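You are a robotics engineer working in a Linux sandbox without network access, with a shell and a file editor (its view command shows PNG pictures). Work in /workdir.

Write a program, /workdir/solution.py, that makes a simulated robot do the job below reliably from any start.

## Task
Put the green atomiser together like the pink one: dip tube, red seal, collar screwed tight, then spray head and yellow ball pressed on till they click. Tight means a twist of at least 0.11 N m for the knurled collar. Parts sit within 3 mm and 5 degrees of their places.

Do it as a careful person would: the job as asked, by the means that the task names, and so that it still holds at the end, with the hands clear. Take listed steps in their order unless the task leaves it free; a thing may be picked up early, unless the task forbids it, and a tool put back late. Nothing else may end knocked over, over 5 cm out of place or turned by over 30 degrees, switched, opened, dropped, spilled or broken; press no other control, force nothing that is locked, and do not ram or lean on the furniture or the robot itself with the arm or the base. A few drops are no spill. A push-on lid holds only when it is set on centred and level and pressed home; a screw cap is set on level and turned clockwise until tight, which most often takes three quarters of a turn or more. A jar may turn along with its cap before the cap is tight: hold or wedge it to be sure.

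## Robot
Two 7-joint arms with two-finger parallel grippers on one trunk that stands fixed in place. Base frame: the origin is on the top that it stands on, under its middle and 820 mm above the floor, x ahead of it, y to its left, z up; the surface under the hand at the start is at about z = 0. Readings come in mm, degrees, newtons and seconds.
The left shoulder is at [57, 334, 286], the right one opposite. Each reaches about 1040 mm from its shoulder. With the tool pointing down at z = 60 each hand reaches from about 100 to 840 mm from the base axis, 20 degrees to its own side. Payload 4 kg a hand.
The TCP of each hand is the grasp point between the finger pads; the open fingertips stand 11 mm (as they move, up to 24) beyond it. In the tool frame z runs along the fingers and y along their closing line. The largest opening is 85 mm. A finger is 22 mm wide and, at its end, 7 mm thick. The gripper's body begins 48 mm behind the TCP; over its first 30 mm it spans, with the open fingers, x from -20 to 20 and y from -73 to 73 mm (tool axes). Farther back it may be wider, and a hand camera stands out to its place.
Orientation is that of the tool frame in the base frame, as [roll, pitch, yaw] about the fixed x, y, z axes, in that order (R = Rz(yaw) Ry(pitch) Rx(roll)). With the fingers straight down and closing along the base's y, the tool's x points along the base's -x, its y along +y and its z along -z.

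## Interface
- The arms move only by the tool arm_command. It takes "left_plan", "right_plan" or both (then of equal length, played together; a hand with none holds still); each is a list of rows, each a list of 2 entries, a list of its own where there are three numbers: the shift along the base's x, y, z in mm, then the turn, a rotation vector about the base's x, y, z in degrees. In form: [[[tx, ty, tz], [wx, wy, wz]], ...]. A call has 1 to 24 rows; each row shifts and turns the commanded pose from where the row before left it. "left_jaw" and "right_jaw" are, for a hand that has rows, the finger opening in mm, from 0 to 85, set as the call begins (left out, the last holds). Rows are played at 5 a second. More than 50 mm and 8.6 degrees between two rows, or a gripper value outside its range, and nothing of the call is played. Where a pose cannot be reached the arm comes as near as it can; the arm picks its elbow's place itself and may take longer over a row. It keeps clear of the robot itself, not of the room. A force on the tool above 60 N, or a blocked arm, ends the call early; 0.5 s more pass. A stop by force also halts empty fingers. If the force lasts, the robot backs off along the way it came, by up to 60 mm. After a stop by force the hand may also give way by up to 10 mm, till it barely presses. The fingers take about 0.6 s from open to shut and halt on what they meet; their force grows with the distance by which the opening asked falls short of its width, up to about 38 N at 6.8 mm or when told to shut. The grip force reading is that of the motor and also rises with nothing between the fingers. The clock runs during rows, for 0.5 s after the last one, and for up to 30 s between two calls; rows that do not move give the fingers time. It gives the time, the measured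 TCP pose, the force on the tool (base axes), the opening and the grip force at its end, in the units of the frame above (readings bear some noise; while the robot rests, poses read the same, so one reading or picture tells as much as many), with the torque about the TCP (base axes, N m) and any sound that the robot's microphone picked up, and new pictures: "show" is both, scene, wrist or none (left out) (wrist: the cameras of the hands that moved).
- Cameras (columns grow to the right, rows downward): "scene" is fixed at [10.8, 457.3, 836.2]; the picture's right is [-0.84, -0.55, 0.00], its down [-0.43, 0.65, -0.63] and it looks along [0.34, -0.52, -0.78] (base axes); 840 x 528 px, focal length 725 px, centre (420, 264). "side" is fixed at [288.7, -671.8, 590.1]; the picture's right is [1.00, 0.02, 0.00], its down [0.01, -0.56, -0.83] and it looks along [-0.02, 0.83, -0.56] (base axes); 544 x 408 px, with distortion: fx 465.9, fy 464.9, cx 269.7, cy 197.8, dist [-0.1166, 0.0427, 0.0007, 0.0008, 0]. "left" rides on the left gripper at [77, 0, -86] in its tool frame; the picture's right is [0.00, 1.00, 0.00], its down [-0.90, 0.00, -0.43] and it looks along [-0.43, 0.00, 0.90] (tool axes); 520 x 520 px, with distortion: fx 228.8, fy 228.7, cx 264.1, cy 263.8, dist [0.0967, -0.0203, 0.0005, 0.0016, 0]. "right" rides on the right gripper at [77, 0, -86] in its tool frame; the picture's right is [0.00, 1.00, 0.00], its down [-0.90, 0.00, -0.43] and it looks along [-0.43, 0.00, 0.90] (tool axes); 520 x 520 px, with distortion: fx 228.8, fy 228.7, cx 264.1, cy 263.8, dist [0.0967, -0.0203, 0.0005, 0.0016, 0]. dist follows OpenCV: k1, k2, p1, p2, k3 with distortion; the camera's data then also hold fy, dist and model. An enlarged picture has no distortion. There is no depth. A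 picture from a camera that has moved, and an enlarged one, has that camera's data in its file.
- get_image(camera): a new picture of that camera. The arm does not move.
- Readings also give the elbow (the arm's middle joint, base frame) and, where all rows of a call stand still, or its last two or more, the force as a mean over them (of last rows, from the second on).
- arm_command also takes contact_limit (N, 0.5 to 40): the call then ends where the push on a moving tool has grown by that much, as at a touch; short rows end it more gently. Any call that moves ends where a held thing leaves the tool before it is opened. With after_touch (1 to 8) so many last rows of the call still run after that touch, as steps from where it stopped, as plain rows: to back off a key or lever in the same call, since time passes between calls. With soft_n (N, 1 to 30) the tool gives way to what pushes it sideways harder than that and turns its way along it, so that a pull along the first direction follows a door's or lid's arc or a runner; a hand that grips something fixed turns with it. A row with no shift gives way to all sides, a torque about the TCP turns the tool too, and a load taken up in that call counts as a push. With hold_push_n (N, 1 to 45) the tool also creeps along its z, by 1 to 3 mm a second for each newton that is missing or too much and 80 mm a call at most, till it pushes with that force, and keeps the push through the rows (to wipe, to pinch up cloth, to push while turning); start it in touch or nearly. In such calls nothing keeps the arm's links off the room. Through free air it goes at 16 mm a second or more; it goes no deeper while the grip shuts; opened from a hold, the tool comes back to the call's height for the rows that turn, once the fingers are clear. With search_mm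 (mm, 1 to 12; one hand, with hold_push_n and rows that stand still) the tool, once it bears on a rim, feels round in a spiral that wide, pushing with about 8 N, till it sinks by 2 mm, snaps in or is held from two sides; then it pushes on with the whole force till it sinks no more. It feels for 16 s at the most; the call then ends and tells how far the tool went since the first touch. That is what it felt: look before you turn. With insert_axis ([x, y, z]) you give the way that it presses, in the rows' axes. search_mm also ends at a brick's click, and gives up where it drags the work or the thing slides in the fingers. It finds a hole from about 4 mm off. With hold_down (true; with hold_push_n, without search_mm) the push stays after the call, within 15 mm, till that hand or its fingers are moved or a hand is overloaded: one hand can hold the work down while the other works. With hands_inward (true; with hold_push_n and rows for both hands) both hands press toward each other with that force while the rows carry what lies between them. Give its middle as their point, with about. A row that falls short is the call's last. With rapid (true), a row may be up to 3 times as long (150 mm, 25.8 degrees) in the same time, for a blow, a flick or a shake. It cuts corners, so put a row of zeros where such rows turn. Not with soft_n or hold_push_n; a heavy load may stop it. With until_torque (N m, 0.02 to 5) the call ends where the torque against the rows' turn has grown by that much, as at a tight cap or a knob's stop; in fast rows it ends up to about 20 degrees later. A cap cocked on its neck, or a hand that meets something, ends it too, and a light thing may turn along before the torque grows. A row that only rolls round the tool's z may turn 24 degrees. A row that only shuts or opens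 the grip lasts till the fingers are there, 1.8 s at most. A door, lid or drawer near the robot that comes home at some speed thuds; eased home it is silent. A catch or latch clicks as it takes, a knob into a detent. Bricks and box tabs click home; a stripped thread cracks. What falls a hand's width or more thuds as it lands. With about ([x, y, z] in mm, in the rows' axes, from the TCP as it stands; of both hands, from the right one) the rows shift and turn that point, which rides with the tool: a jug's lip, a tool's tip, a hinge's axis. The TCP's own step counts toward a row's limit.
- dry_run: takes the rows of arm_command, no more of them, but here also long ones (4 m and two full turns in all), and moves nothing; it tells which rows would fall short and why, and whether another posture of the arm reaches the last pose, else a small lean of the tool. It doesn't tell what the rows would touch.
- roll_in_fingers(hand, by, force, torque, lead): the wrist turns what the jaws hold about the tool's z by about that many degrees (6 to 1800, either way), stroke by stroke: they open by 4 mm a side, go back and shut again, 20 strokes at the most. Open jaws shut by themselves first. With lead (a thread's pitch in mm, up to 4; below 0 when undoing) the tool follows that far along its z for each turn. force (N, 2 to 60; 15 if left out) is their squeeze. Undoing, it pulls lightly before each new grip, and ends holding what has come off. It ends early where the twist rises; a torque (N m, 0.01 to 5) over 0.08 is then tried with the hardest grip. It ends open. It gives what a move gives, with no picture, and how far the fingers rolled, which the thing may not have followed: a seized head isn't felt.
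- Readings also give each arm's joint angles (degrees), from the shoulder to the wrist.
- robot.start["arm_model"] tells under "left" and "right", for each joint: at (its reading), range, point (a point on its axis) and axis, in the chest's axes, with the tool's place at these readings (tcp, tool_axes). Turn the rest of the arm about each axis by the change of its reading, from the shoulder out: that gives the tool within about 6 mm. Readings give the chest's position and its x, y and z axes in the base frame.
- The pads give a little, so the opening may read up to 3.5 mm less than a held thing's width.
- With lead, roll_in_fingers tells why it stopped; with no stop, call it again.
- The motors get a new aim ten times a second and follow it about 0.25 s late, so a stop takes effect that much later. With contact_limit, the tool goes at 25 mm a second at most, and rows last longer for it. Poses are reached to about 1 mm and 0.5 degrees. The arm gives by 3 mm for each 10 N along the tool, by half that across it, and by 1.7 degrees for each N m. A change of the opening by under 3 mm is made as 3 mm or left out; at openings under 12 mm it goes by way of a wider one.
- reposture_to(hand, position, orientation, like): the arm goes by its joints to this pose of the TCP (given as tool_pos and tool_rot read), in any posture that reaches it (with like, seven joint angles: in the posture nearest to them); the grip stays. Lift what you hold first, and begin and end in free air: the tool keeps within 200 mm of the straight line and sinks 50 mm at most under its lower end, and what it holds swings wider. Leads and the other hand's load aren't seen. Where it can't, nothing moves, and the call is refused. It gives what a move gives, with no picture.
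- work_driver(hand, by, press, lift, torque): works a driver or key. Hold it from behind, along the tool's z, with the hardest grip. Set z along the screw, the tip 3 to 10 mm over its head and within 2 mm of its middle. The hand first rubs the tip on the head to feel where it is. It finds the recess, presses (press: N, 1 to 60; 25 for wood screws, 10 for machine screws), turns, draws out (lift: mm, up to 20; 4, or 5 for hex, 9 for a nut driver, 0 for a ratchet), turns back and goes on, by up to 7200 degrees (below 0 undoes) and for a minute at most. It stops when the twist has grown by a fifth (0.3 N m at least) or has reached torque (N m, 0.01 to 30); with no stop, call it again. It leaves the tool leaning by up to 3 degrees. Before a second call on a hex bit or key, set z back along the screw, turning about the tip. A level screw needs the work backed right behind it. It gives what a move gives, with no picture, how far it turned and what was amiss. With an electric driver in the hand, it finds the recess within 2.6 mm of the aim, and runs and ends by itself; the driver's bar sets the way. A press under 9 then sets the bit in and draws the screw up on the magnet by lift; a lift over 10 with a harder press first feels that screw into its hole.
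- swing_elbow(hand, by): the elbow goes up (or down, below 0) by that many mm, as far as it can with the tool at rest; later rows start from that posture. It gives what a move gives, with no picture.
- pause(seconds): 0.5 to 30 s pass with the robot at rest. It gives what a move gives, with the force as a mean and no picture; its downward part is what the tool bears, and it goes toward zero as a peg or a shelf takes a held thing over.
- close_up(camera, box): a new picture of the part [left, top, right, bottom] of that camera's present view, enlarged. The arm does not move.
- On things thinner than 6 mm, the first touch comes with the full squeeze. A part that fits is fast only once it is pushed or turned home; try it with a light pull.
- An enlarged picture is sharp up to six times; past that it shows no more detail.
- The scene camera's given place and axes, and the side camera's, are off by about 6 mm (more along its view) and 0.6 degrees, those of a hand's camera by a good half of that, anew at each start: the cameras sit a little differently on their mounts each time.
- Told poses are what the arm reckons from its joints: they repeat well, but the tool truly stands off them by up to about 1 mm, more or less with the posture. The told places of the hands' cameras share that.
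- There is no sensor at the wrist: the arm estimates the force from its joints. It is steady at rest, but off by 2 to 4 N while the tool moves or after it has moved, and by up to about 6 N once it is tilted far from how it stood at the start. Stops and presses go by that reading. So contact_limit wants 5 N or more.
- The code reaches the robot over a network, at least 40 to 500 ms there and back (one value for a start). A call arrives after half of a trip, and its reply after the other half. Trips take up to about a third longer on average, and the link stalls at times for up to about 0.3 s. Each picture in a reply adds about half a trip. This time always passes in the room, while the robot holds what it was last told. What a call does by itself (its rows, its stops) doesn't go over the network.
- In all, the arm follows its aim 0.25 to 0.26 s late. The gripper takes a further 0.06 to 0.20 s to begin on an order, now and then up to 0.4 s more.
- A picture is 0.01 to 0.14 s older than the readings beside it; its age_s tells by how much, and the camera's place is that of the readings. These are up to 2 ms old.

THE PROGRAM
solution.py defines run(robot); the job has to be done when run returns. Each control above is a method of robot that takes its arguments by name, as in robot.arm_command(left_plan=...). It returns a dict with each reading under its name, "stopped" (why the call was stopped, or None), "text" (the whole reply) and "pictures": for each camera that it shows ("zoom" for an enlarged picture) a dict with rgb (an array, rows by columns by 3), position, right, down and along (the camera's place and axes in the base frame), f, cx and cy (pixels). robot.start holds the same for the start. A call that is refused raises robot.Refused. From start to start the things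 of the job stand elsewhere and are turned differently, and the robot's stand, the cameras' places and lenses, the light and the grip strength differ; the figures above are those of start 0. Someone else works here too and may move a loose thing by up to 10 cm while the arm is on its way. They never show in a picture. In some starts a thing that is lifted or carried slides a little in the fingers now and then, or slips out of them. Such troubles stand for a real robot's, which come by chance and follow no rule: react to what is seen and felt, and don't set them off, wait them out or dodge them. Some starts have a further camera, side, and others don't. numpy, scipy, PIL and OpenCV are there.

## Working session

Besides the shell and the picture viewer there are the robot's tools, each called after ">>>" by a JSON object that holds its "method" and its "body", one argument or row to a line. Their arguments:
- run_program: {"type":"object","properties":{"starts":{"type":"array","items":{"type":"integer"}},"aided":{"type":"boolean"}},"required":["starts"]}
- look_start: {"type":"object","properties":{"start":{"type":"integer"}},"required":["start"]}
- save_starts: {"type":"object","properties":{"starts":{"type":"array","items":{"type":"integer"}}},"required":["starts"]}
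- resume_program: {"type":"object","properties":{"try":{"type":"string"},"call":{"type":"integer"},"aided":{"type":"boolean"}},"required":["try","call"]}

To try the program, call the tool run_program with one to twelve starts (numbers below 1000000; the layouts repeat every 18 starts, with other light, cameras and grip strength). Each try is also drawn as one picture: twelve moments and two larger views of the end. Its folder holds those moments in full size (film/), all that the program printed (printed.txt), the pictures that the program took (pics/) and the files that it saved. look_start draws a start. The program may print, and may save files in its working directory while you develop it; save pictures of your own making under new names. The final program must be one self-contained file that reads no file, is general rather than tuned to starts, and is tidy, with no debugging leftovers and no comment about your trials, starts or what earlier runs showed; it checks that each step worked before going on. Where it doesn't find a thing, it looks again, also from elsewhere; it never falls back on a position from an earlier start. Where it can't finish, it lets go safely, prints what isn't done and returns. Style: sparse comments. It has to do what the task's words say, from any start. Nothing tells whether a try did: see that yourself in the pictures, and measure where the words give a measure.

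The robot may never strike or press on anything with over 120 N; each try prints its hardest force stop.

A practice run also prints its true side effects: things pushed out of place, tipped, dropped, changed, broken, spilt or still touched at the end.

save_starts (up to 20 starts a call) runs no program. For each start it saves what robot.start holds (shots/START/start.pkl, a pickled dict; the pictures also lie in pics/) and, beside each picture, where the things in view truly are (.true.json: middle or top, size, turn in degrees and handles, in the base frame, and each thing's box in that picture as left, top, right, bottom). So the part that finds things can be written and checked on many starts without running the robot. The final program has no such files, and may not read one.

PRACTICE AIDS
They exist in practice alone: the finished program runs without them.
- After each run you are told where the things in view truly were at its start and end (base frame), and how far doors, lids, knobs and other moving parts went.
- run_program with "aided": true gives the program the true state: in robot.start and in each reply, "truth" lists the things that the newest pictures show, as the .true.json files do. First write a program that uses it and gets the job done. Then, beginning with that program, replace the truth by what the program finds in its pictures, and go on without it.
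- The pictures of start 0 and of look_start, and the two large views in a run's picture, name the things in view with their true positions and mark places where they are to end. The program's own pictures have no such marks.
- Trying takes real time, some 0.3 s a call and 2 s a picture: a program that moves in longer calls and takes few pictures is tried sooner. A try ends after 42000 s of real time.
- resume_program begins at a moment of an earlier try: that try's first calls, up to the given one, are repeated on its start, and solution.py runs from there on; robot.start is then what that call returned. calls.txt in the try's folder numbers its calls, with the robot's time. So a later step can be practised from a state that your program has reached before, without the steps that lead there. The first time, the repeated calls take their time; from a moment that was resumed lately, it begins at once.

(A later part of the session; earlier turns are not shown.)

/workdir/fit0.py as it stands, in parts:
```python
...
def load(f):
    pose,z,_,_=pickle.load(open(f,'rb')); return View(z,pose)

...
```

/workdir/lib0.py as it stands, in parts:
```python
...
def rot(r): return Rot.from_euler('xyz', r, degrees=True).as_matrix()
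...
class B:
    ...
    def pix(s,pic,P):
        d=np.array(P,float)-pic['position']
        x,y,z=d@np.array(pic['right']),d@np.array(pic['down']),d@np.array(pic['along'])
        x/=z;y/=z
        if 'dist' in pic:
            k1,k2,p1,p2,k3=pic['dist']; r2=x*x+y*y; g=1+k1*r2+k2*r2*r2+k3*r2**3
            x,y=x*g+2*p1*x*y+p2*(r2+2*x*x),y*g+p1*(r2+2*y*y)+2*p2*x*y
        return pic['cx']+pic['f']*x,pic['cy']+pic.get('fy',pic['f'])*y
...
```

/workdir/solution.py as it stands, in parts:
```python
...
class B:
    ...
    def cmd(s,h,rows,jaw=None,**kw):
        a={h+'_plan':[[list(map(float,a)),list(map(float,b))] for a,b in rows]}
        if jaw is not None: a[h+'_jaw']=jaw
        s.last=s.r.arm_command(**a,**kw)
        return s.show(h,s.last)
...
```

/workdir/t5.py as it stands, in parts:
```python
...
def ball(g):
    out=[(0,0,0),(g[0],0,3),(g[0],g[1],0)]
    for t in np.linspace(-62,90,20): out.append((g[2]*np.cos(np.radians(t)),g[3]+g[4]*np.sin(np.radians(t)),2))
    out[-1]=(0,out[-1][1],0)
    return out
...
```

View /workdir/v/a.png

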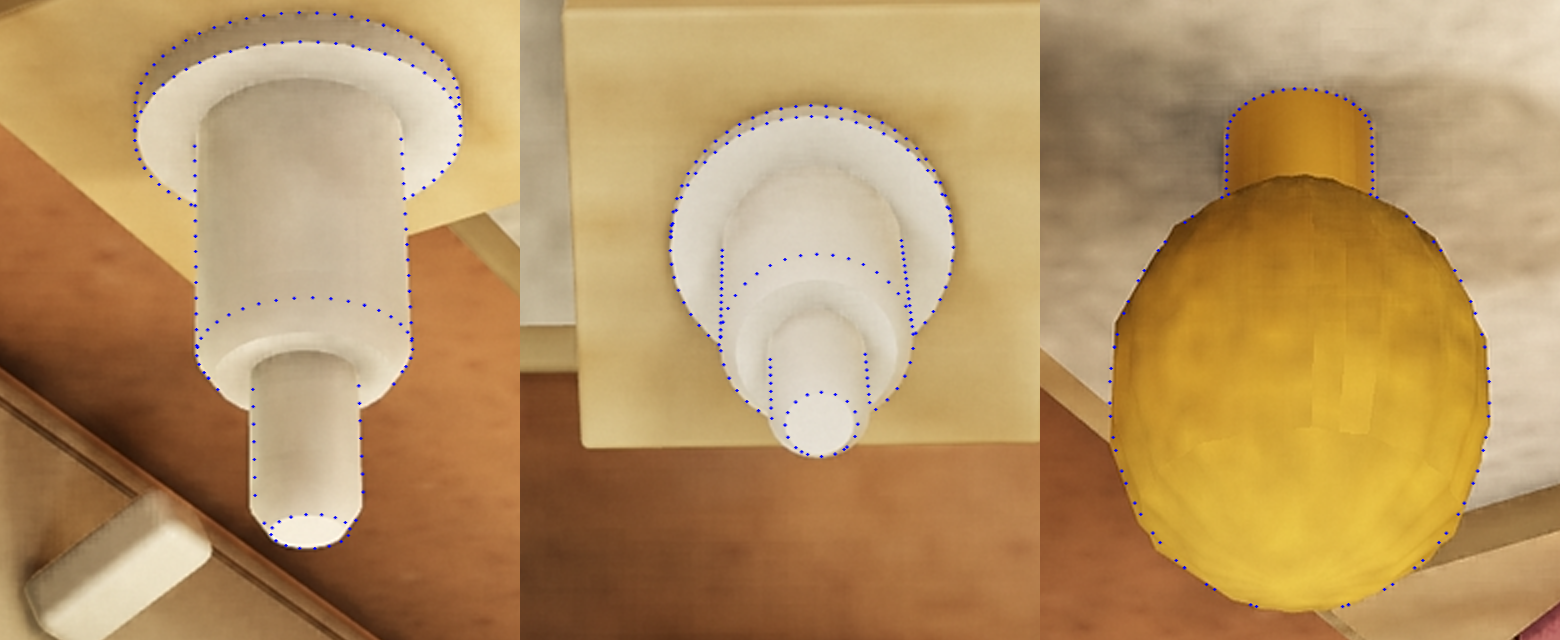

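```bash
cd /workdir; cat > t6.py <<'E'
from lib0 import *
np.set_printoptions(precision=3,suppress=True,linewidth=150)
for s in range(18):
    st=pickle.load(open(f'shots/{s}/start.pkl','rb'))
    o=[]
    for h in('left','right'):
        pic=st['pictures'][h]; R=rot(st[h+'_tool_rot'])
        o+=[np.round(R.T@(pic['position']-st[h+'_tool_pos']),1),R.T@pic['along']]
    print(s,*o,pic['f'],pic['rgb'].shape[:2],pic.get('dist'),st['pictures']['scene']['rgb'].shape[:2])
print({k:v for k,v in pic.items() if k!='rgb'})
E
python3 t6.py
```

```text
0 [ 76.1   0.4 -85.4] [-0.432 -0.001  0.902] [ 77.1  -0.3 -86.4] [-0.431 -0.001  0.902] 228.8 (520, 520) [ 0.097 -0.02   0.001  0.002  0.   ] (528, 840)
1 [ 76.4   0.4 -85.3] [-0.431  0.001  0.902] [ 77.1  -0.4 -86.8] [-0.431  0.001  0.902] 228.8 (520, 520) [ 0.097 -0.02   0.001  0.002  0.   ] (528, 840)
2 [ 76.4   0.3 -85. ] [-0.43  -0.001  0.903] [ 77.   -0.4 -86.7] [-0.43  -0.001  0.903] 228.8 (520, 520) [ 0.097 -0.02   0.001  0.002  0.   ] (528, 840)
3 [ 76.4   0.3 -85.4] [-0.431  0.     0.902] [ 77.   -0.5 -86.5] [-0.431  0.001  0.902] 228.8 (520, 520) [ 0.097 -0.02   0.001  0.002  0.   ] (528, 840)
4 [ 76.2   0.2 -85.5] [-0.43  -0.     0.903] [ 77.1  -0.5 -86.7] [-0.431  0.     0.903] 228.8 (520, 520) [ 0.097 -0.02   0.001  0.002  0.   ] (528, 840)
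5 [ 76.4   0.1 -85.5] [-0.431 -0.     0.903] [ 77.   -0.5 -86.8] [-0.431 -0.001  0.902] 228.8 (520, 520) [ 0.097 -0.02   0.001  0.002  0.   ] (528, 840)
6 [ 75.9   0.3 -85.3] [-0.43   0.     0.903] [ 77.2  -0.4 -86.4] [-0.43   0.     0.903] 228.8 (520, 520) [ 0.097 -0.02   0.001  0.002  0.   ] (528, 840)
7 [ 75.9   0.1 -85.6] [-0.43   0.     0.903] [ 77.1  -0.7 -86.7] [-0.431  0.001  0.902] 228.8 (520, 520) [ 0.097 -0.02   0.001  0.002  0.   ] (528, 840)
8 [ 76.1   0.4 -85.3] [-0.431 -0.     0.902] [ 77.1  -0.5 -86.8] [-0.431 -0.     0.902] 228.8 (520, 520) [ 0.097 -0.02   0.001  0.002  0.   ] (528, 840)
9 [ 76.3   0.4 -85.5] [-0.429  0.     0.904] [ 77.1  -0.4 -86.6] [-0.429 -0.     0.903] 228.8 (520, 520) [ 0.097 -0.02   0.001  0.002  0.   ] (528, 840)
10 [ 76.3   0.3 -85.3] [-0.429 -0.001  0.903] [ 77.   -0.6 -86.3] [-0.429 -0.001  0.903] 228.8 (520, 520) [ 0.097 -0.02   0.001  0.002  0.   ] (528, 840)
11 [ 76.2  -0.1 -85.2] [-0.43   0.001  0.903] [ 77.1  -0.4 -86.6] [-0.43   0.001  0.903] 228.8 (520, 520) [ 0.097 -0.02   0.001  0.002  0.   ] (528, 840)
12 [ 76.    0.2 -85.3] [-0.431 -0.001  0.902] [ 77.   -0.4 -86.6] [-0.43  -0.001  0.903] 228.8 (520, 520) [ 0.097 -0.02   0.001  0.002  0.   ] (528, 840)
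13 [ 76.1   0.4 -85.4] [-0.429  0.     0.903] [ 77.   -0.5 -86.7] [-0.429  0.001  0.903] 228.8 (520, 520) [ 0.097 -0.02   0.001  0.002  0.   ] (528, 840)
14 [ 76.    0.1 -85.2] [-0.431 -0.002  0.902] [ 76.9  -0.3 -86.7] [-0.431 -0.001  0.902] 228.8 (520, 520) [ 0.097 -0.02   0.001  0.002  0.   ] (528, 840)
15 [ 76.3   0.5 -85.4] [-0.43  -0.001  0.903] [ 77.2  -0.8 -86.7] [-0.431 -0.     0.902] 228.8 (520, 520) [ 0.097 -0.02   0.001  0.002  0.   ] (528, 840)
16 [ 76.2   0.1 -85.2] [-0.429  0.     0.903] [ 76.9  -0.4 -86.9] [-0.429 -0.001  0.903] 228.8 (520, 520) [ 0.097 -0.02   0.001  0.002  0.   ] (528, 840)
17 [ 75.9  -0.1 -85.6] [-0.431  0.001  0.902] [ 77.2  -0.5 -86.7] [-0.43   0.001  0.903] 228.8 (520, 520) [ 0.097 -0.02   0.001  0.002  0.   ] (528, 840)
{'position': array([ 348.7, -173.8,  457.4]), 'right': array([0.003, 1.   , 0.001]), 'down': array([ 0.903, -0.003,  0.43 ]), 'along': array([ 0.43 , -0.   , -0.903]), 'f': 228.8, 'cx': 264.1, 'cy': 263.8, 'fy': 228.7, 'dist': array([ 0.097, -0.02 ,  0.001,  0.002,  0.   ]), 'model': 'radial', 'age_s': 0.032}
```

```bash
cd /workdir; cat > t6.py <<'E'
from fit0 import *
np.set_printoptions(precision=2,suppress=True,linewidth=150)
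for n in 'neck0 neck1 neck2 neck3 neck4 neck5 neck6 tube0 tube1 seal0 seal1 collar0 collar1 head0 head1 ball0 pink0'.split():
    v=load(f'runs/004_start8/{n}.pkl'); p,R=v.pose
    m=R.T@(v.p0-p)
    print(n,m,R@(m-[76.6,0,-86]),Rot.from_matrix(R.T@v.A0).as_euler('xyz',degrees=True))
E
python3 t6.py
```

```text
neck0 [ 76.78  -0.24 -86.93] [-0.04 -0.29  0.93] [-25.46  -0.04  89.92]
neck1 [ 76.96  -0.76 -86.64] [-0.69 -0.48  0.63] [-25.57   0.03  89.94]
neck2 [ 77.    -0.64 -86.53] [-0.63  0.4   0.53] [-25.56   0.09  89.85]
neck3 [ 76.82  -0.59 -86.53] [-0.1   0.62  0.53] [-25.46   0.09  89.92]
neck4 [ 76.9   -0.42 -86.8 ] [-0.52  0.05  0.8 ] [-25.53   0.07  89.89]
neck5 [ 77.15  -0.41 -86.62] [-0.46 -0.74  0.33] [-25.57  -0.06  89.9 ]
neck6 [ 76.9   -0.3  -86.79] [ 0.2  -0.22  0.85] [-25.53  -0.11  89.92]
tube0 [ 77.03  -0.27 -86.66] [-0.13 -0.77  0.3 ] [-25.5   -0.02  89.87]
tube1 [ 77.1   -0.47 -86.8 ] [-0.5  -0.47  0.8 ] [-25.62  -0.04  89.91]
seal0 [ 77.38  -0.29 -86.59] [-0.22 -0.95  0.29] [-25.4   -0.06  89.83]
seal1 [ 76.85  -0.35 -86.5 ] [-0.05 -0.43  0.5 ] [-25.5   -0.07  89.87]
collar0 [ 77.17  -0.47 -86.6 ] [ 0.01 -0.92  0.24] [-25.48  -0.07  89.87]
collar1 [ 76.88  -0.74 -86.54] [ 0.13 -0.78  0.53] [-25.52  -0.07  89.88]
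head0 [ 76.01   0.28 -85.37] [ 0.63  0.17 -0.63] [-25.57  -0.01  89.89]
head1 [ 76.43   0.28 -85.22] [ 0.48  0.37 -0.59] [-25.52  -0.04  89.87]
ball0 [ 75.93   0.61 -85.3 ] [ 1.11  0.07 -0.28] [-25.63   0.05  89.94]
pink0 [ 76.02   0.31 -85.47] [ 0.77 -0.33  0.1 ] [-25.53   0.13  89.95]
```

```bash
cd /workdir; cat > t7.py <<'E'
from lib0 import *
ims=[]
for s,h in((3,'right'),(9,'right'),(8,'left')):
    st=pickle.load(open(f'shots/{s}/start.pkl','rb')); pic=st['pictures']['scene']
    p=np.array(st[h+'_tool_pos']); R=rot(st[h+'_tool_rot'])
    k=2.5; im=cv2.resize(pic['rgb'][...,::-1],None,fx=k,fy=k,interpolation=cv2.INTER_CUBIC)
    f=lambda q: tuple(int(k*c) for c in B.pix(None,pic,p+R@np.array(q,float)))
    for x in range(-100,101,25): cv2.line(im,f((x,0,0)),f((x,0,-200)),(255,255,0) if x%50==0 else (255,0,0),1)
    for z in range(-200,1,50): cv2.line(im,f((-100,0,z)),f((100,0,z)),(255,255,0),1)
    c=f((0,0,-90)); im=cv2.copyMakeBorder(im,400,400,400,400,cv2.BORDER_CONSTANT)
    ims.append(im[c[1]+100:c[1]+700,c[0]+60:c[0]+740])
cv2.imwrite('v/a.png',np.hstack(ims))
E
python3 t7.py
```

```text
(no output)
```

View /workdir/v/a.png

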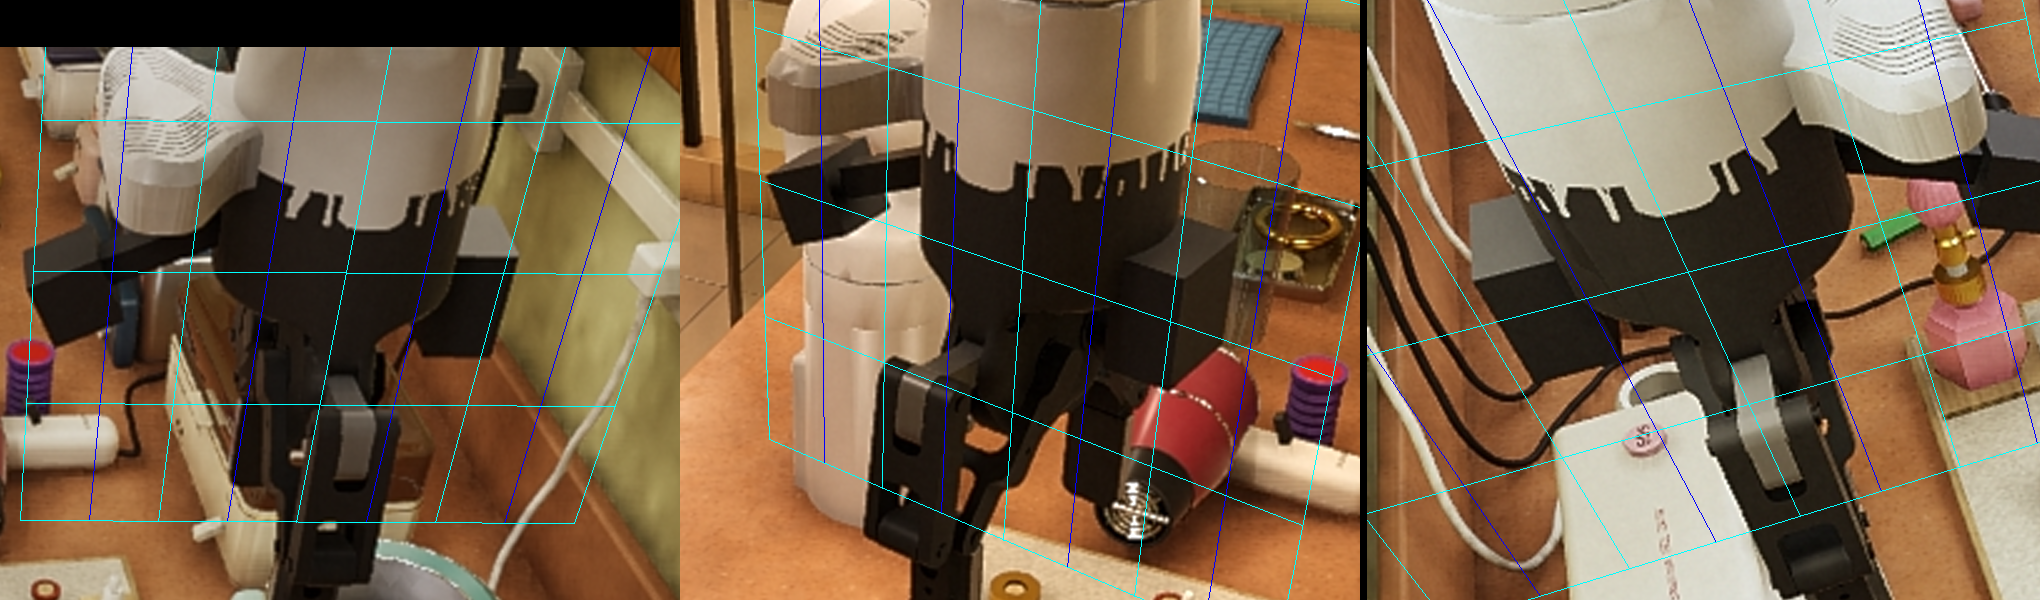

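```bash
cd /workdir; cat > base.py <<'E'
"""Puts the green atomiser together: dip tube, seal, collar, spray head, ball."""
from collections import namedtuple

import cv2
import numpy as np
from scipy.optimize import least_squares
from scipy.spatial.transform import Rotation

UP = np.array([0.0, 0.0, 1.0])
BOARD_Z = 12.0
NECK_Z = 86.0
RIM, SIDE = 1, 2

Fit = namedtuple("Fit", "at axis support")


def turn(vector):
    return Rotation.from_rotvec(vector, degrees=True).as_matrix()


def pointing_down(yaw):
    return turn(UP * yaw) @ np.diag([-1.0, 1.0, -1.0])


def upright_to(axis):
    cross = np.cross(UP, axis)
    sine = np.linalg.norm(cross)
    return np.eye(3) if sine < 1e-9 else turn(cross / sine * np.degrees(np.arctan2(sine, axis[2])))


def lean(axis):
    return np.degrees(np.arccos(np.clip(axis[2], -1, 1)))


def apart(a, b):
    return float(np.hypot(a[0] - b[0], a[1] - b[1]))


class Shape:
    """A body of revolution: corners (radius, height, which of their edges show)."""

    def __init__(self, corners):
        corners = np.array(corners, float)
        self.profile, self.shows = corners[:, :2], corners[:, 2].astype(int)
        self.radius, self.height = self.profile.max(0)

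    def contains(self, points):
        r, z = np.hypot(points[..., 0], points[..., 1]), points[..., 2]
        inside = np.zeros(r.shape, bool)
        for (r0, z0), (r1, z1) in zip(self.profile, np.roll(self.profile, -1, 0)):
            if z0 != z1:
                inside ^= ((z0 > z) != (z1 > z)) & (r < r0 + (z - z0) * (r1 - r0) / (z1 - z0))
        return inside

    def outline(self, eye, step):
        """Points and tangents of the edges seen from eye, in the body's frame."""
        rows = []
        bearing, distance = np.arctan2(eye[1], eye[0]), np.hypot(eye[0], eye[1])
        for (r, z), (r1, z1), shows in zip(self.profile, np.roll(self.profile, -1, 0), self.shows):
            if shows & RIM:
                for a in np.linspace(0, 2 * np.pi, max(12, int(2 * np.pi * r / step)), endpoint=False):
                    rows.append((r * np.cos(a), r * np.sin(a), z, -np.sin(a), np.cos(a), 0))
            if shows & SIDE:
                dr, dz = r1 - r, z1 - z
                cosine = (dz * r + dr * (eye[2] - z)) / (dz * distance + 1e-9)
                if abs(cosine) >= 1:
                    continue
                count = max(1, int(np.hypot(dr, dz) / step))
                for a in (bearing + np.arccos(cosine), bearing - np.arccos(cosine)):
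                    c, s = np.cos(a), np.sin(a)
                    for t in (np.arange(count) + 0.5) / count:
                        rows.append(((r + t * dr) * c, (r + t * dr) * s, z + t * dz, dr * c, dr * s, dz))
        rows = np.array(rows)
        points, tangents = rows[:, :3], rows[:, 3:]
        sight = eye - points
        sight /= np.linalg.norm(sight, axis=1, keepdims=True)
        hidden = self.contains(points[:, None] + sight[:, None] * np.arange(0.6, 50, 0.5)[:, None]).any(1)
        tangents /= np.linalg.norm(tangents, axis=1, keepdims=True)
        return points[~hidden], tangents[~hidden]


NECK = Shape([(10.5, -9, 0), (10.5, 0, RIM), (6.95, 0, RIM), (5.45, -1.5, RIM), (5.45, -9, 0)])
TUBE = Shape([(0, 0, 0), (9.5, 0, RIM | SIDE), (9.5, 2, RIM), (6, 2, SIDE), (6, 16.5, SIDE), (5, 18, RIM),
              (3, 18, SIDE), (3, 26.3, SIDE), (2.1, 27.8, RIM), (0, 27.8, 0)])
SEAL = Shape([(6.55, 0, 0), (9.8, 0, RIM | SIDE), (9.8, 4, RIM), (6.55, 4, RIM)])
COLLAR = Shape([(6.75, 0, 0), (15.05, 0, RIM | SIDE), (15.05, 17, RIM), (6.75, 17, RIM)])
HEAD = Shape([(0, 0, 0), (9, 0, RIM | SIDE), (9, 17.5, RIM | SIDE), (7, 19.5, RIM), (3, 19.5, SIDE),
              (3, 26.4, SIDE), (2, 28, RIM), (0, 28, 0)])
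BALL = Shape([(0, 0, 0), (6.8, 0, RIM | SIDE), (6.8, 11.5, 0)]
             + [(16.3 * np.cos(a), 29 + 19.5 * np.sin(a), SIDE) for a in np.radians(np.linspace(-62, 84, 24))]
             + [(0, 48.5, 0)])


class View:
    """An undistorted picture with the camera's corrected pose."""

    def __init__(self, picture, tool_at, tool_axes, mount):
        self.rgb = picture["rgb"]
        self.focal = picture["f"]
        self.centre = np.array([picture["cx"], picture["cy"]]) - 0.5
        self.tool_at, self.tool_axes = tool_at, tool_axes
        self.told_eye = np.array(picture["position"], float)
        self.told_axes = Rotation.from_matrix(
            np.column_stack([picture["right"], picture["down"], picture["along"]])).as_matrix()
        self.tones = cv2.GaussianBlur(np.sqrt(self.rgb.astype(np.float32) + 8) * 16, (0, 0), 0.8)
        self.correct(mount)

    def correct(self, mount):
        self.eye = self.told_eye + self.tool_axes @ mount[:3]
        self.axes = turn(self.tool_axes @ mount[3:]) @ self.told_axes

    def project(self, points):
        local = (points - self.eye) @ self.axes
        return self.centre + self.focal * local[..., :2] / local[..., 2:]

    def on_plane(self, pixels, z):
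        flat = (np.asarray(pixels, float) - self.centre) / self.focal
        rays = np.concatenate([flat, np.ones_like(flat[..., :1])], -1) @ self.axes.T
        return self.eye + rays * (z - self.eye[2]) / rays[..., 2:]

    def normals(self, points, tangents):
        pixels = self.project(points)
        along = self.project(points + 0.1 * tangents) - pixels
        along /= np.linalg.norm(along, axis=-1, keepdims=True) + 1e-12
        return pixels, np.stack([-along[..., 1], along[..., 0]], -1)

    def edges(self, points, tangents, reach):
        """The strongest edge near each outline point: its pixel, normal and weight."""
        pixels, normals = self.normals(points, tangents)
        steps = np.arange(-reach - 1, reach + 1.01, 0.5)
        along = normals[:, ::-1] * [1, -1]
        tones = 0
        for shift in (-2, 0, 2):
            grid = (pixels + shift * along)[:, None] + normals[:, None] * steps[:, None]
            tones = tones + cv2.remap(self.tones, grid.astype(np.float32), None, cv2.INTER_LINEAR,
                                      borderMode=cv2.BORDER_REPLICATE) / 3
        slope = np.linalg.norm(tones[:, 2:] - tones[:, :-2], axis=2)
        before, middle, after, steps = slope[:, :-2], slope[:, 1:-1], slope[:, 2:], steps[2:-2]
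        merit = np.sqrt(middle) * np.exp(-(steps / reach) ** 2) * ((middle >= after) & (middle > before))
        best = np.arange(len(pixels)), merit.argmax(1)
        bend = np.minimum(before[best] - 2 * middle[best] + after[best], -1e-6)
        offset = steps[best[1]] + 0.25 * (before[best] - after[best]) / bend
        framed = ((pixels > 3) & (pixels < np.array(self.rgb.shape[1::-1]) - 4)).all(1)
        weight = np.clip((middle[best] - 2) / 5, 0, 1) * (merit[best] > 0) * framed
        return pixels + normals * np.where(weight > 0, offset, 0)[:, None], normals, weight

    def search(self, shape, guess, offsets, axis=UP, keep=None):
        """The offset from guess at which the picture's edges run best along the outline."""
        gx = cv2.Sobel(self.tones, cv2.CV_32F, 1, 0) / 8
        gy = cv2.Sobel(self.tones, cv2.CV_32F, 0, 1) / 8
        xx, xy, yy = (cv2.GaussianBlur((a * b).sum(2), (0, 0), 1.2) for a, b in ((gx, gx), (gx, gy), (gy, gy)))
        field = np.dstack([xx - yy, 2 * xy]) / (xx + yy + 16)[..., None]
        points, tangents = self.outline(shape, guess, axis, 1.0, keep)
        normals = self.normals(points, tangents)[1]
        wanted = np.column_stack([normals[:, 0] ** 2 - normals[:, 1] ** 2, 2 * normals[:, 0] * normals[:, 1]])
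        scores = []
        for batch in np.array_split(offsets, len(offsets) // 4000 + 1):
            grid = self.project(points + batch[:, None]).astype(np.float32)
            scores.append((cv2.remap(field, grid, None, cv2.INTER_LINEAR) * wanted).sum(2).mean(1))
        scores = np.concatenate(scores)
        return guess + offsets[scores.argmax()], float(scores.max())

    def outline(self, shape, at, axis, step, keep=None):
        frame = upright_to(axis)
        points, tangents = shape.outline((self.eye - at) @ frame, step)
        kept = slice(None) if keep is None else keep(points, points @ frame.T + at)
        return points[kept] @ frame.T + at, tangents[kept] @ frame.T

    def refine(self, shape, at, axis=UP, height=None, z_slack=0.3, lean_slack=0.1, keep=None):
        """Fits the body's pose; height and axis are expected within their slacks."""
        height = at[2] if height is None else height
        frame = upright_to(axis)
        pose = np.r_[at, 0.0, 0.0]
        for reach in (6, 4, 3, 2, 2):
            tilt = frame @ turn([pose[3], pose[4], 0])
            points, tangents = self.outline(shape, pose[:3], tilt[:, 2], 0.7, keep)
            found, normals, weight = self.edges(points, tangents, reach)
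            local = (points - pose[:3]) @ tilt

            def misses(q):
                moved = local @ (frame @ turn([q[3], q[4], 0])).T + q[:3]
                return ((self.project(moved) - found) * normals).sum(1)

            for _ in range(3):
                trust = 0.3 * weight / np.sqrt(1 + (misses(pose) * 4 / reach) ** 2)
                pose = least_squares(
                    lambda q: np.r_[trust * misses(q), (q[2] - height) / z_slack, q[3:] / lean_slack],
                    pose, method="lm", max_nfev=30).x
        support = float(np.mean((np.abs(misses(pose)) < 1.2) * weight))
        return Fit(pose[:3], (frame @ turn([pose[3], pose[4], 0]))[:, 2], support)


def grid(span, step, first=(1, 0, 0), second=(0, 1, 0)):
    ticks = np.arange(-span, span + step / 2, step)
    return (ticks[:, None, None] * np.array(first) + ticks[None, :, None] * np.array(second)).reshape(-1, 3)


def tip_reach(gap):
    """How far the fingertips stand beyond the TCP at this opening."""
    return np.sqrt(57.1 ** 2 - (gap / 2 - 4.9) ** 2) - 32.5
E
cat > arm0.py <<'E'


class Arm:
    def __init__(self, robot, side, state):
        self.robot, self.side, self.state = robot, side, state
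        self.sign = 1 if side == "left" else -1
        self.shoulder = np.array([60.0, 335.0 * self.sign, 286.0])
        self.mount = np.zeros(6)
        self.lens = robot.start.get("pictures", {}).get(side) or robot.get_image(camera=side)["pictures"][side]
        self.lens_at = (self.lens["position"] - self.at) @ self.axes
        self.lens_axes = self.axes.T @ np.column_stack([self.lens[k] for k in ("right", "down", "along")])

    def reading(self, name):
        return self.state[f"{self.side}_{name}"]

    @property
    def at(self):
        return np.array(self.reading("tool_pos"), float)

    @property
    def axes(self):
        return Rotation.from_euler("xyz", self.reading("tool_rot"), degrees=True).as_matrix()

    def call(self, control, **arguments):
        reply = getattr(self.robot, control)(**arguments)
        self.state.update(reply)
        return reply

    def play(self, rows, jaw=None, **options):
        if jaw is not None:
            options[f"{self.side}_jaw"] = float(jaw)
        plan = [[np.round(shift, 3).tolist(), np.round(spin, 3).tolist()] for shift, spin in rows]
        return self.call("arm_command", **{f"{self.side}_plan": plan}, **options)

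    def move(self, at, axes=None, step=40.0, **options):
        shift = np.asarray(at, float) - self.at
        spin = np.zeros(3) if axes is None else Rotation.from_matrix(axes @ self.axes.T).as_rotvec(degrees=True)
        count = int(max(1, np.ceil(np.linalg.norm(shift) / step), np.ceil(np.linalg.norm(spin) / 8)))
        for done in range(0, count, 24):
            reply = self.play([(shift / count, spin / count)] * min(24, count - done), **options)
            if reply["stopped"]:
                break
        return reply

    def settle(self, at, axes, within=0.2):
        for _ in range(5):
            if np.linalg.norm(at - self.at) < within:
                break
            self.move(at, axes)

    def rest(self, rows=2, **options):
        return self.play([(np.zeros(3), np.zeros(3))] * rows, **options)

    def travel(self, at, axes, height=205, **options):
        height = max(height, at[2])
        if self.at[2] < height - 2:
            self.move([*self.at[:2], height])
        self.move([at[0], at[1], height], axes, **options)
        if at[2] < height:
            self.move(at, axes)

    def viewpoint(self, point, axes, distance):
        return point - axes @ (self.lens_at + distance * self.lens_axes[:, 2])

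    def look(self, point, radius):
        """A close picture of what lies within radius of point."""
        local = ((point - self.at) @ self.axes - self.lens_at - self.mount[:3]) @ self.lens_axes
        flat = local[:2] / local[2]
        k1, k2 = self.lens.get("dist", np.zeros(5))[:2]
        square = flat @ flat
        centre = np.array([self.lens["cx"], self.lens["cy"]]) + self.lens["f"] * flat * (1 + k1 * square + k2 * square ** 2)
        size = np.array(self.lens["rgb"].shape[1::-1])
        half = int(np.clip(self.lens["f"] * radius / local[2], size[0] / 12 + 1, size.min() / 2))
        u, v = np.clip(centre, half, size - half).astype(int).tolist()
        reply = self.robot.close_up(camera=self.side, box=[u - half, v - half, u + half, v + half])
        return View(reply["pictures"]["zoom"], self.at, self.axes, self.mount)

    def calibrate(self, guess):
        """Looks at the bare neck from several sides to find both it and the camera's true mount."""
        views, seen = [], []
        for yaw, distance in ((-10, 220), (-10, 125), (70, 125), (150, 125), (60, 200)):
            axes = pointing_down(self.sign * yaw)
            self.travel(self.viewpoint(guess, axes, distance), axes, height=110)
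            view = self.look(guess, 30)
            at, _ = view.search(NECK, guess, grid(14, 0.3))
            fit = view.refine(NECK, at, z_slack=5)
            views.append(view)
            seen.append(view.edges(*view.outline(NECK, fit.at, UP, 1.0), 2) + (view.outline(NECK, fit.at, UP, 1.0)[0] - fit.at,))
            print('cal', fit)

        def misses(q):
            out = [q[:3] / 3, q[3:6] / 0.35, [(q[8] - NECK_Z) / 0.3]]
            for view, (found, normals, weight, points) in zip(views, seen):
                view.correct(q[:6])
                out.append(0.15 * weight * ((view.project(points + q[6:]) - found) * normals).sum(1))
            return np.concatenate(out)

        best = least_squares(misses, np.r_[np.zeros(6), guess], loss="soft_l1")
        self.mount = best.x[:6]
        print('mount', best.x, np.median(np.abs(best.fun)) / .15)
        return best.x[6:]
E
cat > dev.py <<'E'


import pickle, os
np.set_printoptions(precision=2, suppress=True, linewidth=170)
_n = [0]
def truth(o):
    t = o['truth']; t = t['things'] if isinstance(t, dict) else t
    return {x['name']: x for x in t}
def short(o):
    if 'truth' not in o: return ''
    return '; '.join(f"{k[-6:]} {[int(c) for c in t['centre']]} y{t.get('yaw'):.0f} t{t.get('tilt')}" for k, t in truth(o).items() if k in ('dip tube', 'neck seal', 'knurled collar', 'spray head', 'squeeze ball', 'green atomiser bottle'))
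_call = Arm.call
def call(self, control, **a):
    o = _call(self, control, **a); h = self.side
    extra = [l for l in o['text'].split('\n') if not l.startswith(('left_', 'right_', 't:', 'chest', 'truth', 'left joints allow', 'right joints allow'))]
    opts = {k: v for k, v in a.items() if not k.endswith('_plan') and k != 'hand'}
    print(f"{o['t']:.1f}", h[0], '' if control == 'arm_command' else control, opts or '', o[h+'_tool_pos'], o[h+'_tool_rot'], 'F', o[h+'_force'], 'Tz', o[h+'_ft_torque'][2], 'gap', o[h+'_finger_gap'], o[h+'_grip_force'], o['stopped'] or '', extra or '')
    return o
Arm.call = call
_look = Arm.look
def look(self, point, radius):
    v = _look(self, point, radius); _n[0] += 1; v.n = _n[0]
    pickle.dump({k: x for k, x in v.__dict__.items() if k != 'tones'} | dict(gap=self.reading('finger_gap'), point=point, side=self.side), open(f'view{v.n:03d}.pkl', 'wb'))
    return v
Arm.look = look
_refine = View.refine
def refine(self, shape, at, *a, **k):
    f = _refine(self, shape, at, *a, **k)
    name = [n for n, s in globals().items() if s is shape][0]
    print(f'   fit v{getattr(self, "n", 0)} {name}', f.at, 'tool', (f.at - self.tool_at) @ self.tool_axes, f'lean {np.degrees(f.axis[:2])} sup {f.support:.2f}')
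    im = getattr(self, 'im', None)
    if im is None: im = self.im = self.rgb[..., ::-1].copy()
    for u in self.project(self.outline(shape, f.at, f.axis, 1.2, k.get('keep'))[0]):
        cv2.circle(im, tuple(np.round(u * 8).astype(int).tolist()), 5, (255, 0, 0), -1, cv2.LINE_AA, 3)
    cv2.putText(im, f'{getattr(self, "n", 0)}', (5, 22), 0, .8, (255, 255, 0), 2)
    cv2.imwrite(f'fit{getattr(self, "n", 0):03d}.jpg', im)
    return f
View.refine = refine
E
cat > exp1.py <<'E'

def run(robot):
    state = dict(robot.start)
    L, R = Arm(robot, 'left', state), Arm(robot, 'right', state)
    T = {k: np.array(t['centre'], float) for k, t in truth(robot.start).items()}
    def tr(): print('   TRUTH', short(robot.get_image(camera='scene')), '|', short(robot.get_image(camera='right')))
    L.move([350, 520, 320], pointing_down(0))
    neck = R.calibrate(T['green atomiser bottle'] + [0, 0, 37])
    def locate(arm, shape, guess, axes, dist=140, height=170):
        arm.travel(arm.viewpoint(guess + [0, 0, shape.height / 2], axes, dist), axes, height)
        v = arm.look(guess + [0, 0, shape.height / 2], 30)
        at, s = v.search(shape, guess, grid(6, .25))
        v.refine(shape, at, z_slack=5, lean_slack=5)
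        return v.refine(shape, at).at
    def pick(arm, shape, at, axes, tip, width, jaw=0):
        g = np.array([at[0], at[1], at[2] + tip + tip_reach(width)])
        arm.move(g + [0, 0, max(shape.height - tip + 5, 10)], axes, **{'jaw': width + 14})
        arm.move(g + [0, 0, 3], axes, contact_limit=8)
        arm.settle(g, axes)
        arm.rest(1, jaw=jaw); arm.rest(2)
        return (at - arm.at) @ arm.axes
    def held(arm, shape, off):
        p = arm.at + arm.axes @ off
        v = arm.look(p + [0, 0, shape.height / 2 - 8], 36)
        at, s = v.search(shape, p, grid(4, .25, arm.axes[:, 0], arm.axes[:, 2]))
        f = v.refine(shape, at, z_slack=3, lean_slack=3)
        return v, f
    A = pointing_down(30)
    at = locate(R, TUBE, np.r_[T['dip tube'][:2], 70], A)
    off = pick(R, TUBE, at, A, 4, 12); print('off', off)
    held(R, TUBE, off)
    R.move(R.at + [0, 0, 62], step=10)
    held(R, TUBE, off); tr()
    goal = neck - A @ off
    R.travel(goal + [0, 0, 64], A, 195)
    R.settle(goal + [0, 0, 64], A)
    held(R, TUBE, off)
    v = R.look(neck + [0, 0, 25], 45); v.refine(NECK, neck)
    R.move(goal + [0, 0, 45], A, contact_limit=6)
    R.move(goal + [0, 0, 12], A, contact_limit=6)
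    R.settle(goal + [0, 0, 10], A)
    R.move(goal + [0, 0, -2], A, step=2, contact_limit=6)
    R.rest(3); held(R, TUBE, off); tr()
    R.rest(2, jaw=26)
    R.move(R.at + [0, 0, 40]); tr()
    top = locate(R, TUBE, neck, A, height=130)
    at = locate(R, SEAL, np.r_[T['neck seal'][:2], 24], A)
    off = pick(R, SEAL, at, A, -0.3, 20); print('off', off)
    held(R, SEAL, off)
    R.move(R.at + [0, 0, 20], step=10)
    held(R, SEAL, off); tr()
    goal = top + [0, 0, 2] - A @ off
    R.travel(goal + [0, 0, 32], A, 170)
    R.settle(goal + [0, 0, 30], A)
    held(R, SEAL, off)
    R.move(goal + [0, 0, 19], A, contact_limit=6)
    R.settle(goal + [0, 0, 18], A)
    R.move(goal + [0, 0, -2], A, step=2, contact_limit=6)
    R.rest(3); held(R, SEAL, off); tr()
    R.rest(2, jaw=32)
    R.move(R.at + [0, 0, 40]); tr()
    locate(R, SEAL, top + [0, 0, 2], A, height=130)
    at = locate(R, COLLAR, np.r_[T['knurled collar'][:2], 12], A)
    off = pick(R, COLLAR, at, A, 3, 30); print('off', off)
    held(R, COLLAR, off)
    R.move(R.at + [0, 0, 25], step=10)
    held(R, COLLAR, off); tr()
    goal = neck - A @ off
    R.travel(goal + [0, 0, 35], A, 170)
    R.settle(goal + [0, 0, 32], A)
    held(R, COLLAR, off)
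    R.move(goal + [0, 0, 8], A, contact_limit=6)
    R.settle(goal + [0, 0, 6], A)
    R.move(goal + [0, 0, -10], A, step=2, contact_limit=6)
    R.rest(3); held(R, COLLAR, off); tr()
    print('STATE', R.mount.tolist(), neck.tolist(), off.tolist())
E
cat base.py arm0.py dev.py exp1.py > solution.py
cat > sheet.py <<'E'
import sys,glob,cv2,numpy as np
d=glob.glob(f'runs/{sys.argv[1]}*')[0]
a=sys.argv[2:]; size=400; cols=5
if a and a[0].startswith('s'): size=int(a[0][1:]); cols=max(1,1600//size); a=a[1:]
fs=[f'{d}/fit{int(n):03d}.jpg' for n in a] if a else sorted(glob.glob(d+'/fit*.jpg'))
ims=[cv2.resize(cv2.imread(f),(size,size),interpolation=cv2.INTER_AREA) for f in fs]
cols=min(cols,len(ims))
while len(ims)%cols: ims.append(np.zeros_like(ims[0]))
cv2.imwrite('v/a.png',np.vstack([np.hstack(ims[i:i+cols]) for i in range(0,len(ims),cols)]))
E
```

```text
(no output)
```

>>> {"method": "run_program", "body": {
  "starts": [8],
  "aided": true
}}

```text
start 8: the program ran to its end; ended at 119 s after 138 calls; force stops 0; side effects: atomiser collar is still touched; picture: runs/005_start8/film.png
truly, at the start (base frame, mm): dip tube middle [333.0, 169.0, 56.0], turned -89.0 degrees; neck seal middle [307.0, 243.0, 26.0], turned -89.0 degrees; knurled collar middle [222.0, 217.0, 21.0], turned -89.0 degrees; spray head middle [273.0, -137.0, 26.0], turned -89.0 degrees; squeeze ball middle [230.0, -212.0, 36.0], turned -89.0 degrees; wax warmer plug middle [630.0, 209.0, 260.0], turned -89.0 degrees; make-up lamp switch middle [635.0, -80.0, 375.0], turned to 50.0 degrees (shut 0.0, open 50.0); nail lamp button middle [524.0, -118.0, 109.0], slid to -0.0 (shut 0.0, open 3.0); toothbrush charger plug middle [638.0, -190.0, 260.0], turned -89.0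 degrees; nail lamp plug middle [634.0, 10.0, 260.0], turned -89.0 degrees; roller heater lid middle [494.0, 372.0, 102.0], turned to -0.0 degrees (shut 0.0, open 95.0); wax heat dial middle [401.0, 145.0, 40.0], turned to 0.0 degrees (shut 0.0, open 140.0); finished pink atomiser middle [335.0, -206.0, 92.0], turned -89.0 degrees; green atomiser bottle middle [282.0, -52.0, 49.0], turned -89.0 degrees; wax warmer middle [489.0, 147.0, 38.0], turned -89.0 degrees; roller heater switch middle [425.0, 296.0, 28.0], turned to -0.0 degrees (shut 0.0, open 50.0)
truly, at the end (base frame, mm): dip tube middle [282.0, -53.0, 72.0], turned -89.0 degrees; neck seal middle [282.0, -52.0, 104.0], turned -88.0 degrees; knurled collar middle [282.0, -53.0, 101.0], turned -88.0 degrees; spray head middle [273.0, -137.0, 26.0], turned -89.0 degrees; squeeze ball middle [230.0, -212.0, 36.0], turned -89.0 degrees; green atomiser bottle middle [282.0, -52.0, 49.0], turned -89.0 degrees; atomiser work board middle [276.0, 18.0, 35.0], turned -89.0 degrees; finished pink atomiser middle [335.0, -206.0, 92.0], turned -89.0 degrees; wax heat dial middle [401.0, 145.0, 40.0], turned to 0.0 degrees (shut 0.0, open 140.0); nail lamp button middle [524.0, -118.0, 109.0], slid to -0.0 (shut 0.0, open 3.0); nail lamp middle [503.0, -63.0, 53.0], turned -89.0 degrees; ultrasonic cleaner lid middle [471.0, 617.0, 99.0], turned to -0.0 degrees (shut 0.0, open 100.0); hair dryer plug middle [624.0, 519.0, 260.0], turned -89.0 degrees; hair dryer switch middle [321.0, 417.0, 48.0], turned to -0.0 degrees (shut 0.0, open 50.0); hot roller middle [327.0, 474.0, 30.0], turned 91.0 degrees; wax warmer middle [489.0, 147.0, 38.0], turned -89.0 degrees
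truly, parts that move: make-up lamp switch turns from 0 (shut) to 50 (open) degrees: 50 at the start, 50 to 50 on the way, 50 at the end; nail lamp button slides from 0 (shut) to 3 (open) mm: -0 at the start, -0 to -0 on the way, -0 at the end; roller heater lid turns from 0 (shut) to 95 (open) degrees: -0 at the start, -0 to -0 on the way, -0 at the end; wax heat dial turns from 0 (shut) to 140 (open) degrees: 0 at the start, 0 to 0 on the way, 0 at the end; roller heater switch turns from 0 (shut) to 50 (open) degrees: -0 at the start, -0 to -0 on the way, -0 at the end; ultrasonic cleaner lid turns from 0 (shut) to 100 (open) degrees: -0 at the start, -0 to -0 on the way, -0 at the end; hair dryer switch turns from 0 (shut) to 50 (open) degrees: -0 at the start, -0 to -0 on the way, -0 at the end; cleaner start button slides from 0 (shut) to 3 (open) mm: -0 at the start, -0 to -0 on the way, -0 at the end
0.7, -0.6] Tz 0.04 gap 29.9 39.2  
107.8 r   [284.0, -51.5, 144.8] [-179.8, -0.4, -149.9] F [0.1, -2.1, -1.4] Tz 0.06 gap 29.9 38.3  
108.5 r   [284.6, -50.9, 145.3] [179.9, 0.1, -149.9] F [-0.1, -2.9, -0.7] Tz 0.03 gap 29.9 39.1  
109.3 r   [284.1, -51.4, 144.6] [179.9, 0.0, -150.4] F [-0.1, -1.9, 0.2] Tz 0.03 gap 29.9 38.8  
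110.1 r   [283.6, -52.3, 144.6] [179.9, 0.1, -149.9] F [-0.8, -1.6, -0.5] Tz 0.0 gap 29.9 38.7  
110.8 r   [284.2, -51.4, 145.6] [179.9, 0.0, -149.9] F [-0.7, -1.7, -0.4] Tz -0.01 gap 29.9 39.2  
   fit v22 COLLAR [283.54 -51.78 118.23] tool [ 0.76 -0.05 27.37] lean [-0.14 -0.46] sup 0.87
112.5 r  {'contact_limit': 6} [284.0, -51.1, 120.4] [-179.6, 0.2, -149.9] F [1.9, -0.8, 0.0] Tz 0.15 gap 29.9 38.7  
113.3 r   [285.0, -51.3, 119.0] [-180.0, 0.0, -150.4] F [0.9, 0.1, 1.4] Tz 0.07 gap 29.9 38.7  
114.0 r   [284.4, -52.3, 119.4] [179.9, 0.0, -149.9] F [0.3, -0.2, 0.1] Tz 0.04 gap 29.9 38.9  
114.8 r   [283.8, -51.0, 119.1] [-180.0, -0.1, -149.9] F [0.2, -0.6, 2.8] Tz 0.08 gap 29.9 39.1  
115.6 r   [283.8, -50.9, 119.1] [179.9, -0.1, -149.9] F [0.1, -0.2, 2.8] Tz 0.09 gap 29.9 38.9  
116.3 r   [284.3, -51.6, 119.2] [179.9, 0.0, -149.9] F [0.6, 0.8, 4.0] Tz 0.03 gap 29.9 38.7  
117.6 r  {'contact_limit': 6} [284.6, -51.5, 118.2] [-180.0, -0.1, -149.9] F [1.3, 1.0, 1.1] Tz 0.05 gap 29.9 38.4 stopped in row 3 (right hand): the force on the tool changed by as much as was asked; the commanded pose now lies on the row's line, as far along as the tool got ["stopped in row 3 (right hand): the force on the tool changed by as much as was asked; the commanded pose now lies on the row's line, as far along as the tool got"]
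118.7 r   [284.1, -52.4, 118.5] [-180.0, 0.0, -149.9] F [2.0, 0.4, 0.7] Tz 0.09 gap 29.9 38.5  
   fit v23 COLLAR [283.23 -52.9   91.24] tool [ 1.01  0.   27.26] lean [ 0.04 -0.37] sup 0.88
   TRUTH p tube [282, -53, 72] y-89 t0; k seal [282, -52, 104] y-88 t0; collar [282, -53, 101] y-88 t0; y head [273, -137, 26] y-89 t0; e ball [230, -212, 36] y-89 t0; bottle [282, -52, 49] y-89 t0 | p tube [282, -53, 72] y-89 t0; k seal [282, -52, 104] y-88 t0; collar [282, -53, 101] y-88 t0; y head [273, -137, 26] y-89 t0; e ball [230, -212, 36] y-89 t0; bottle [282, -52, 49] y-89 t0
STATE [-0.35518984314998486, -4.688789791626735, -1.6413776220411485, -0.32471317828386687, -0.040164006015113454, -0.07926676224786076] [283.25186133650556, -52.17954737960323, 85.98672107249463] [1.1283861070608807, -0.08155123486029303, 26.941528362856324]
```

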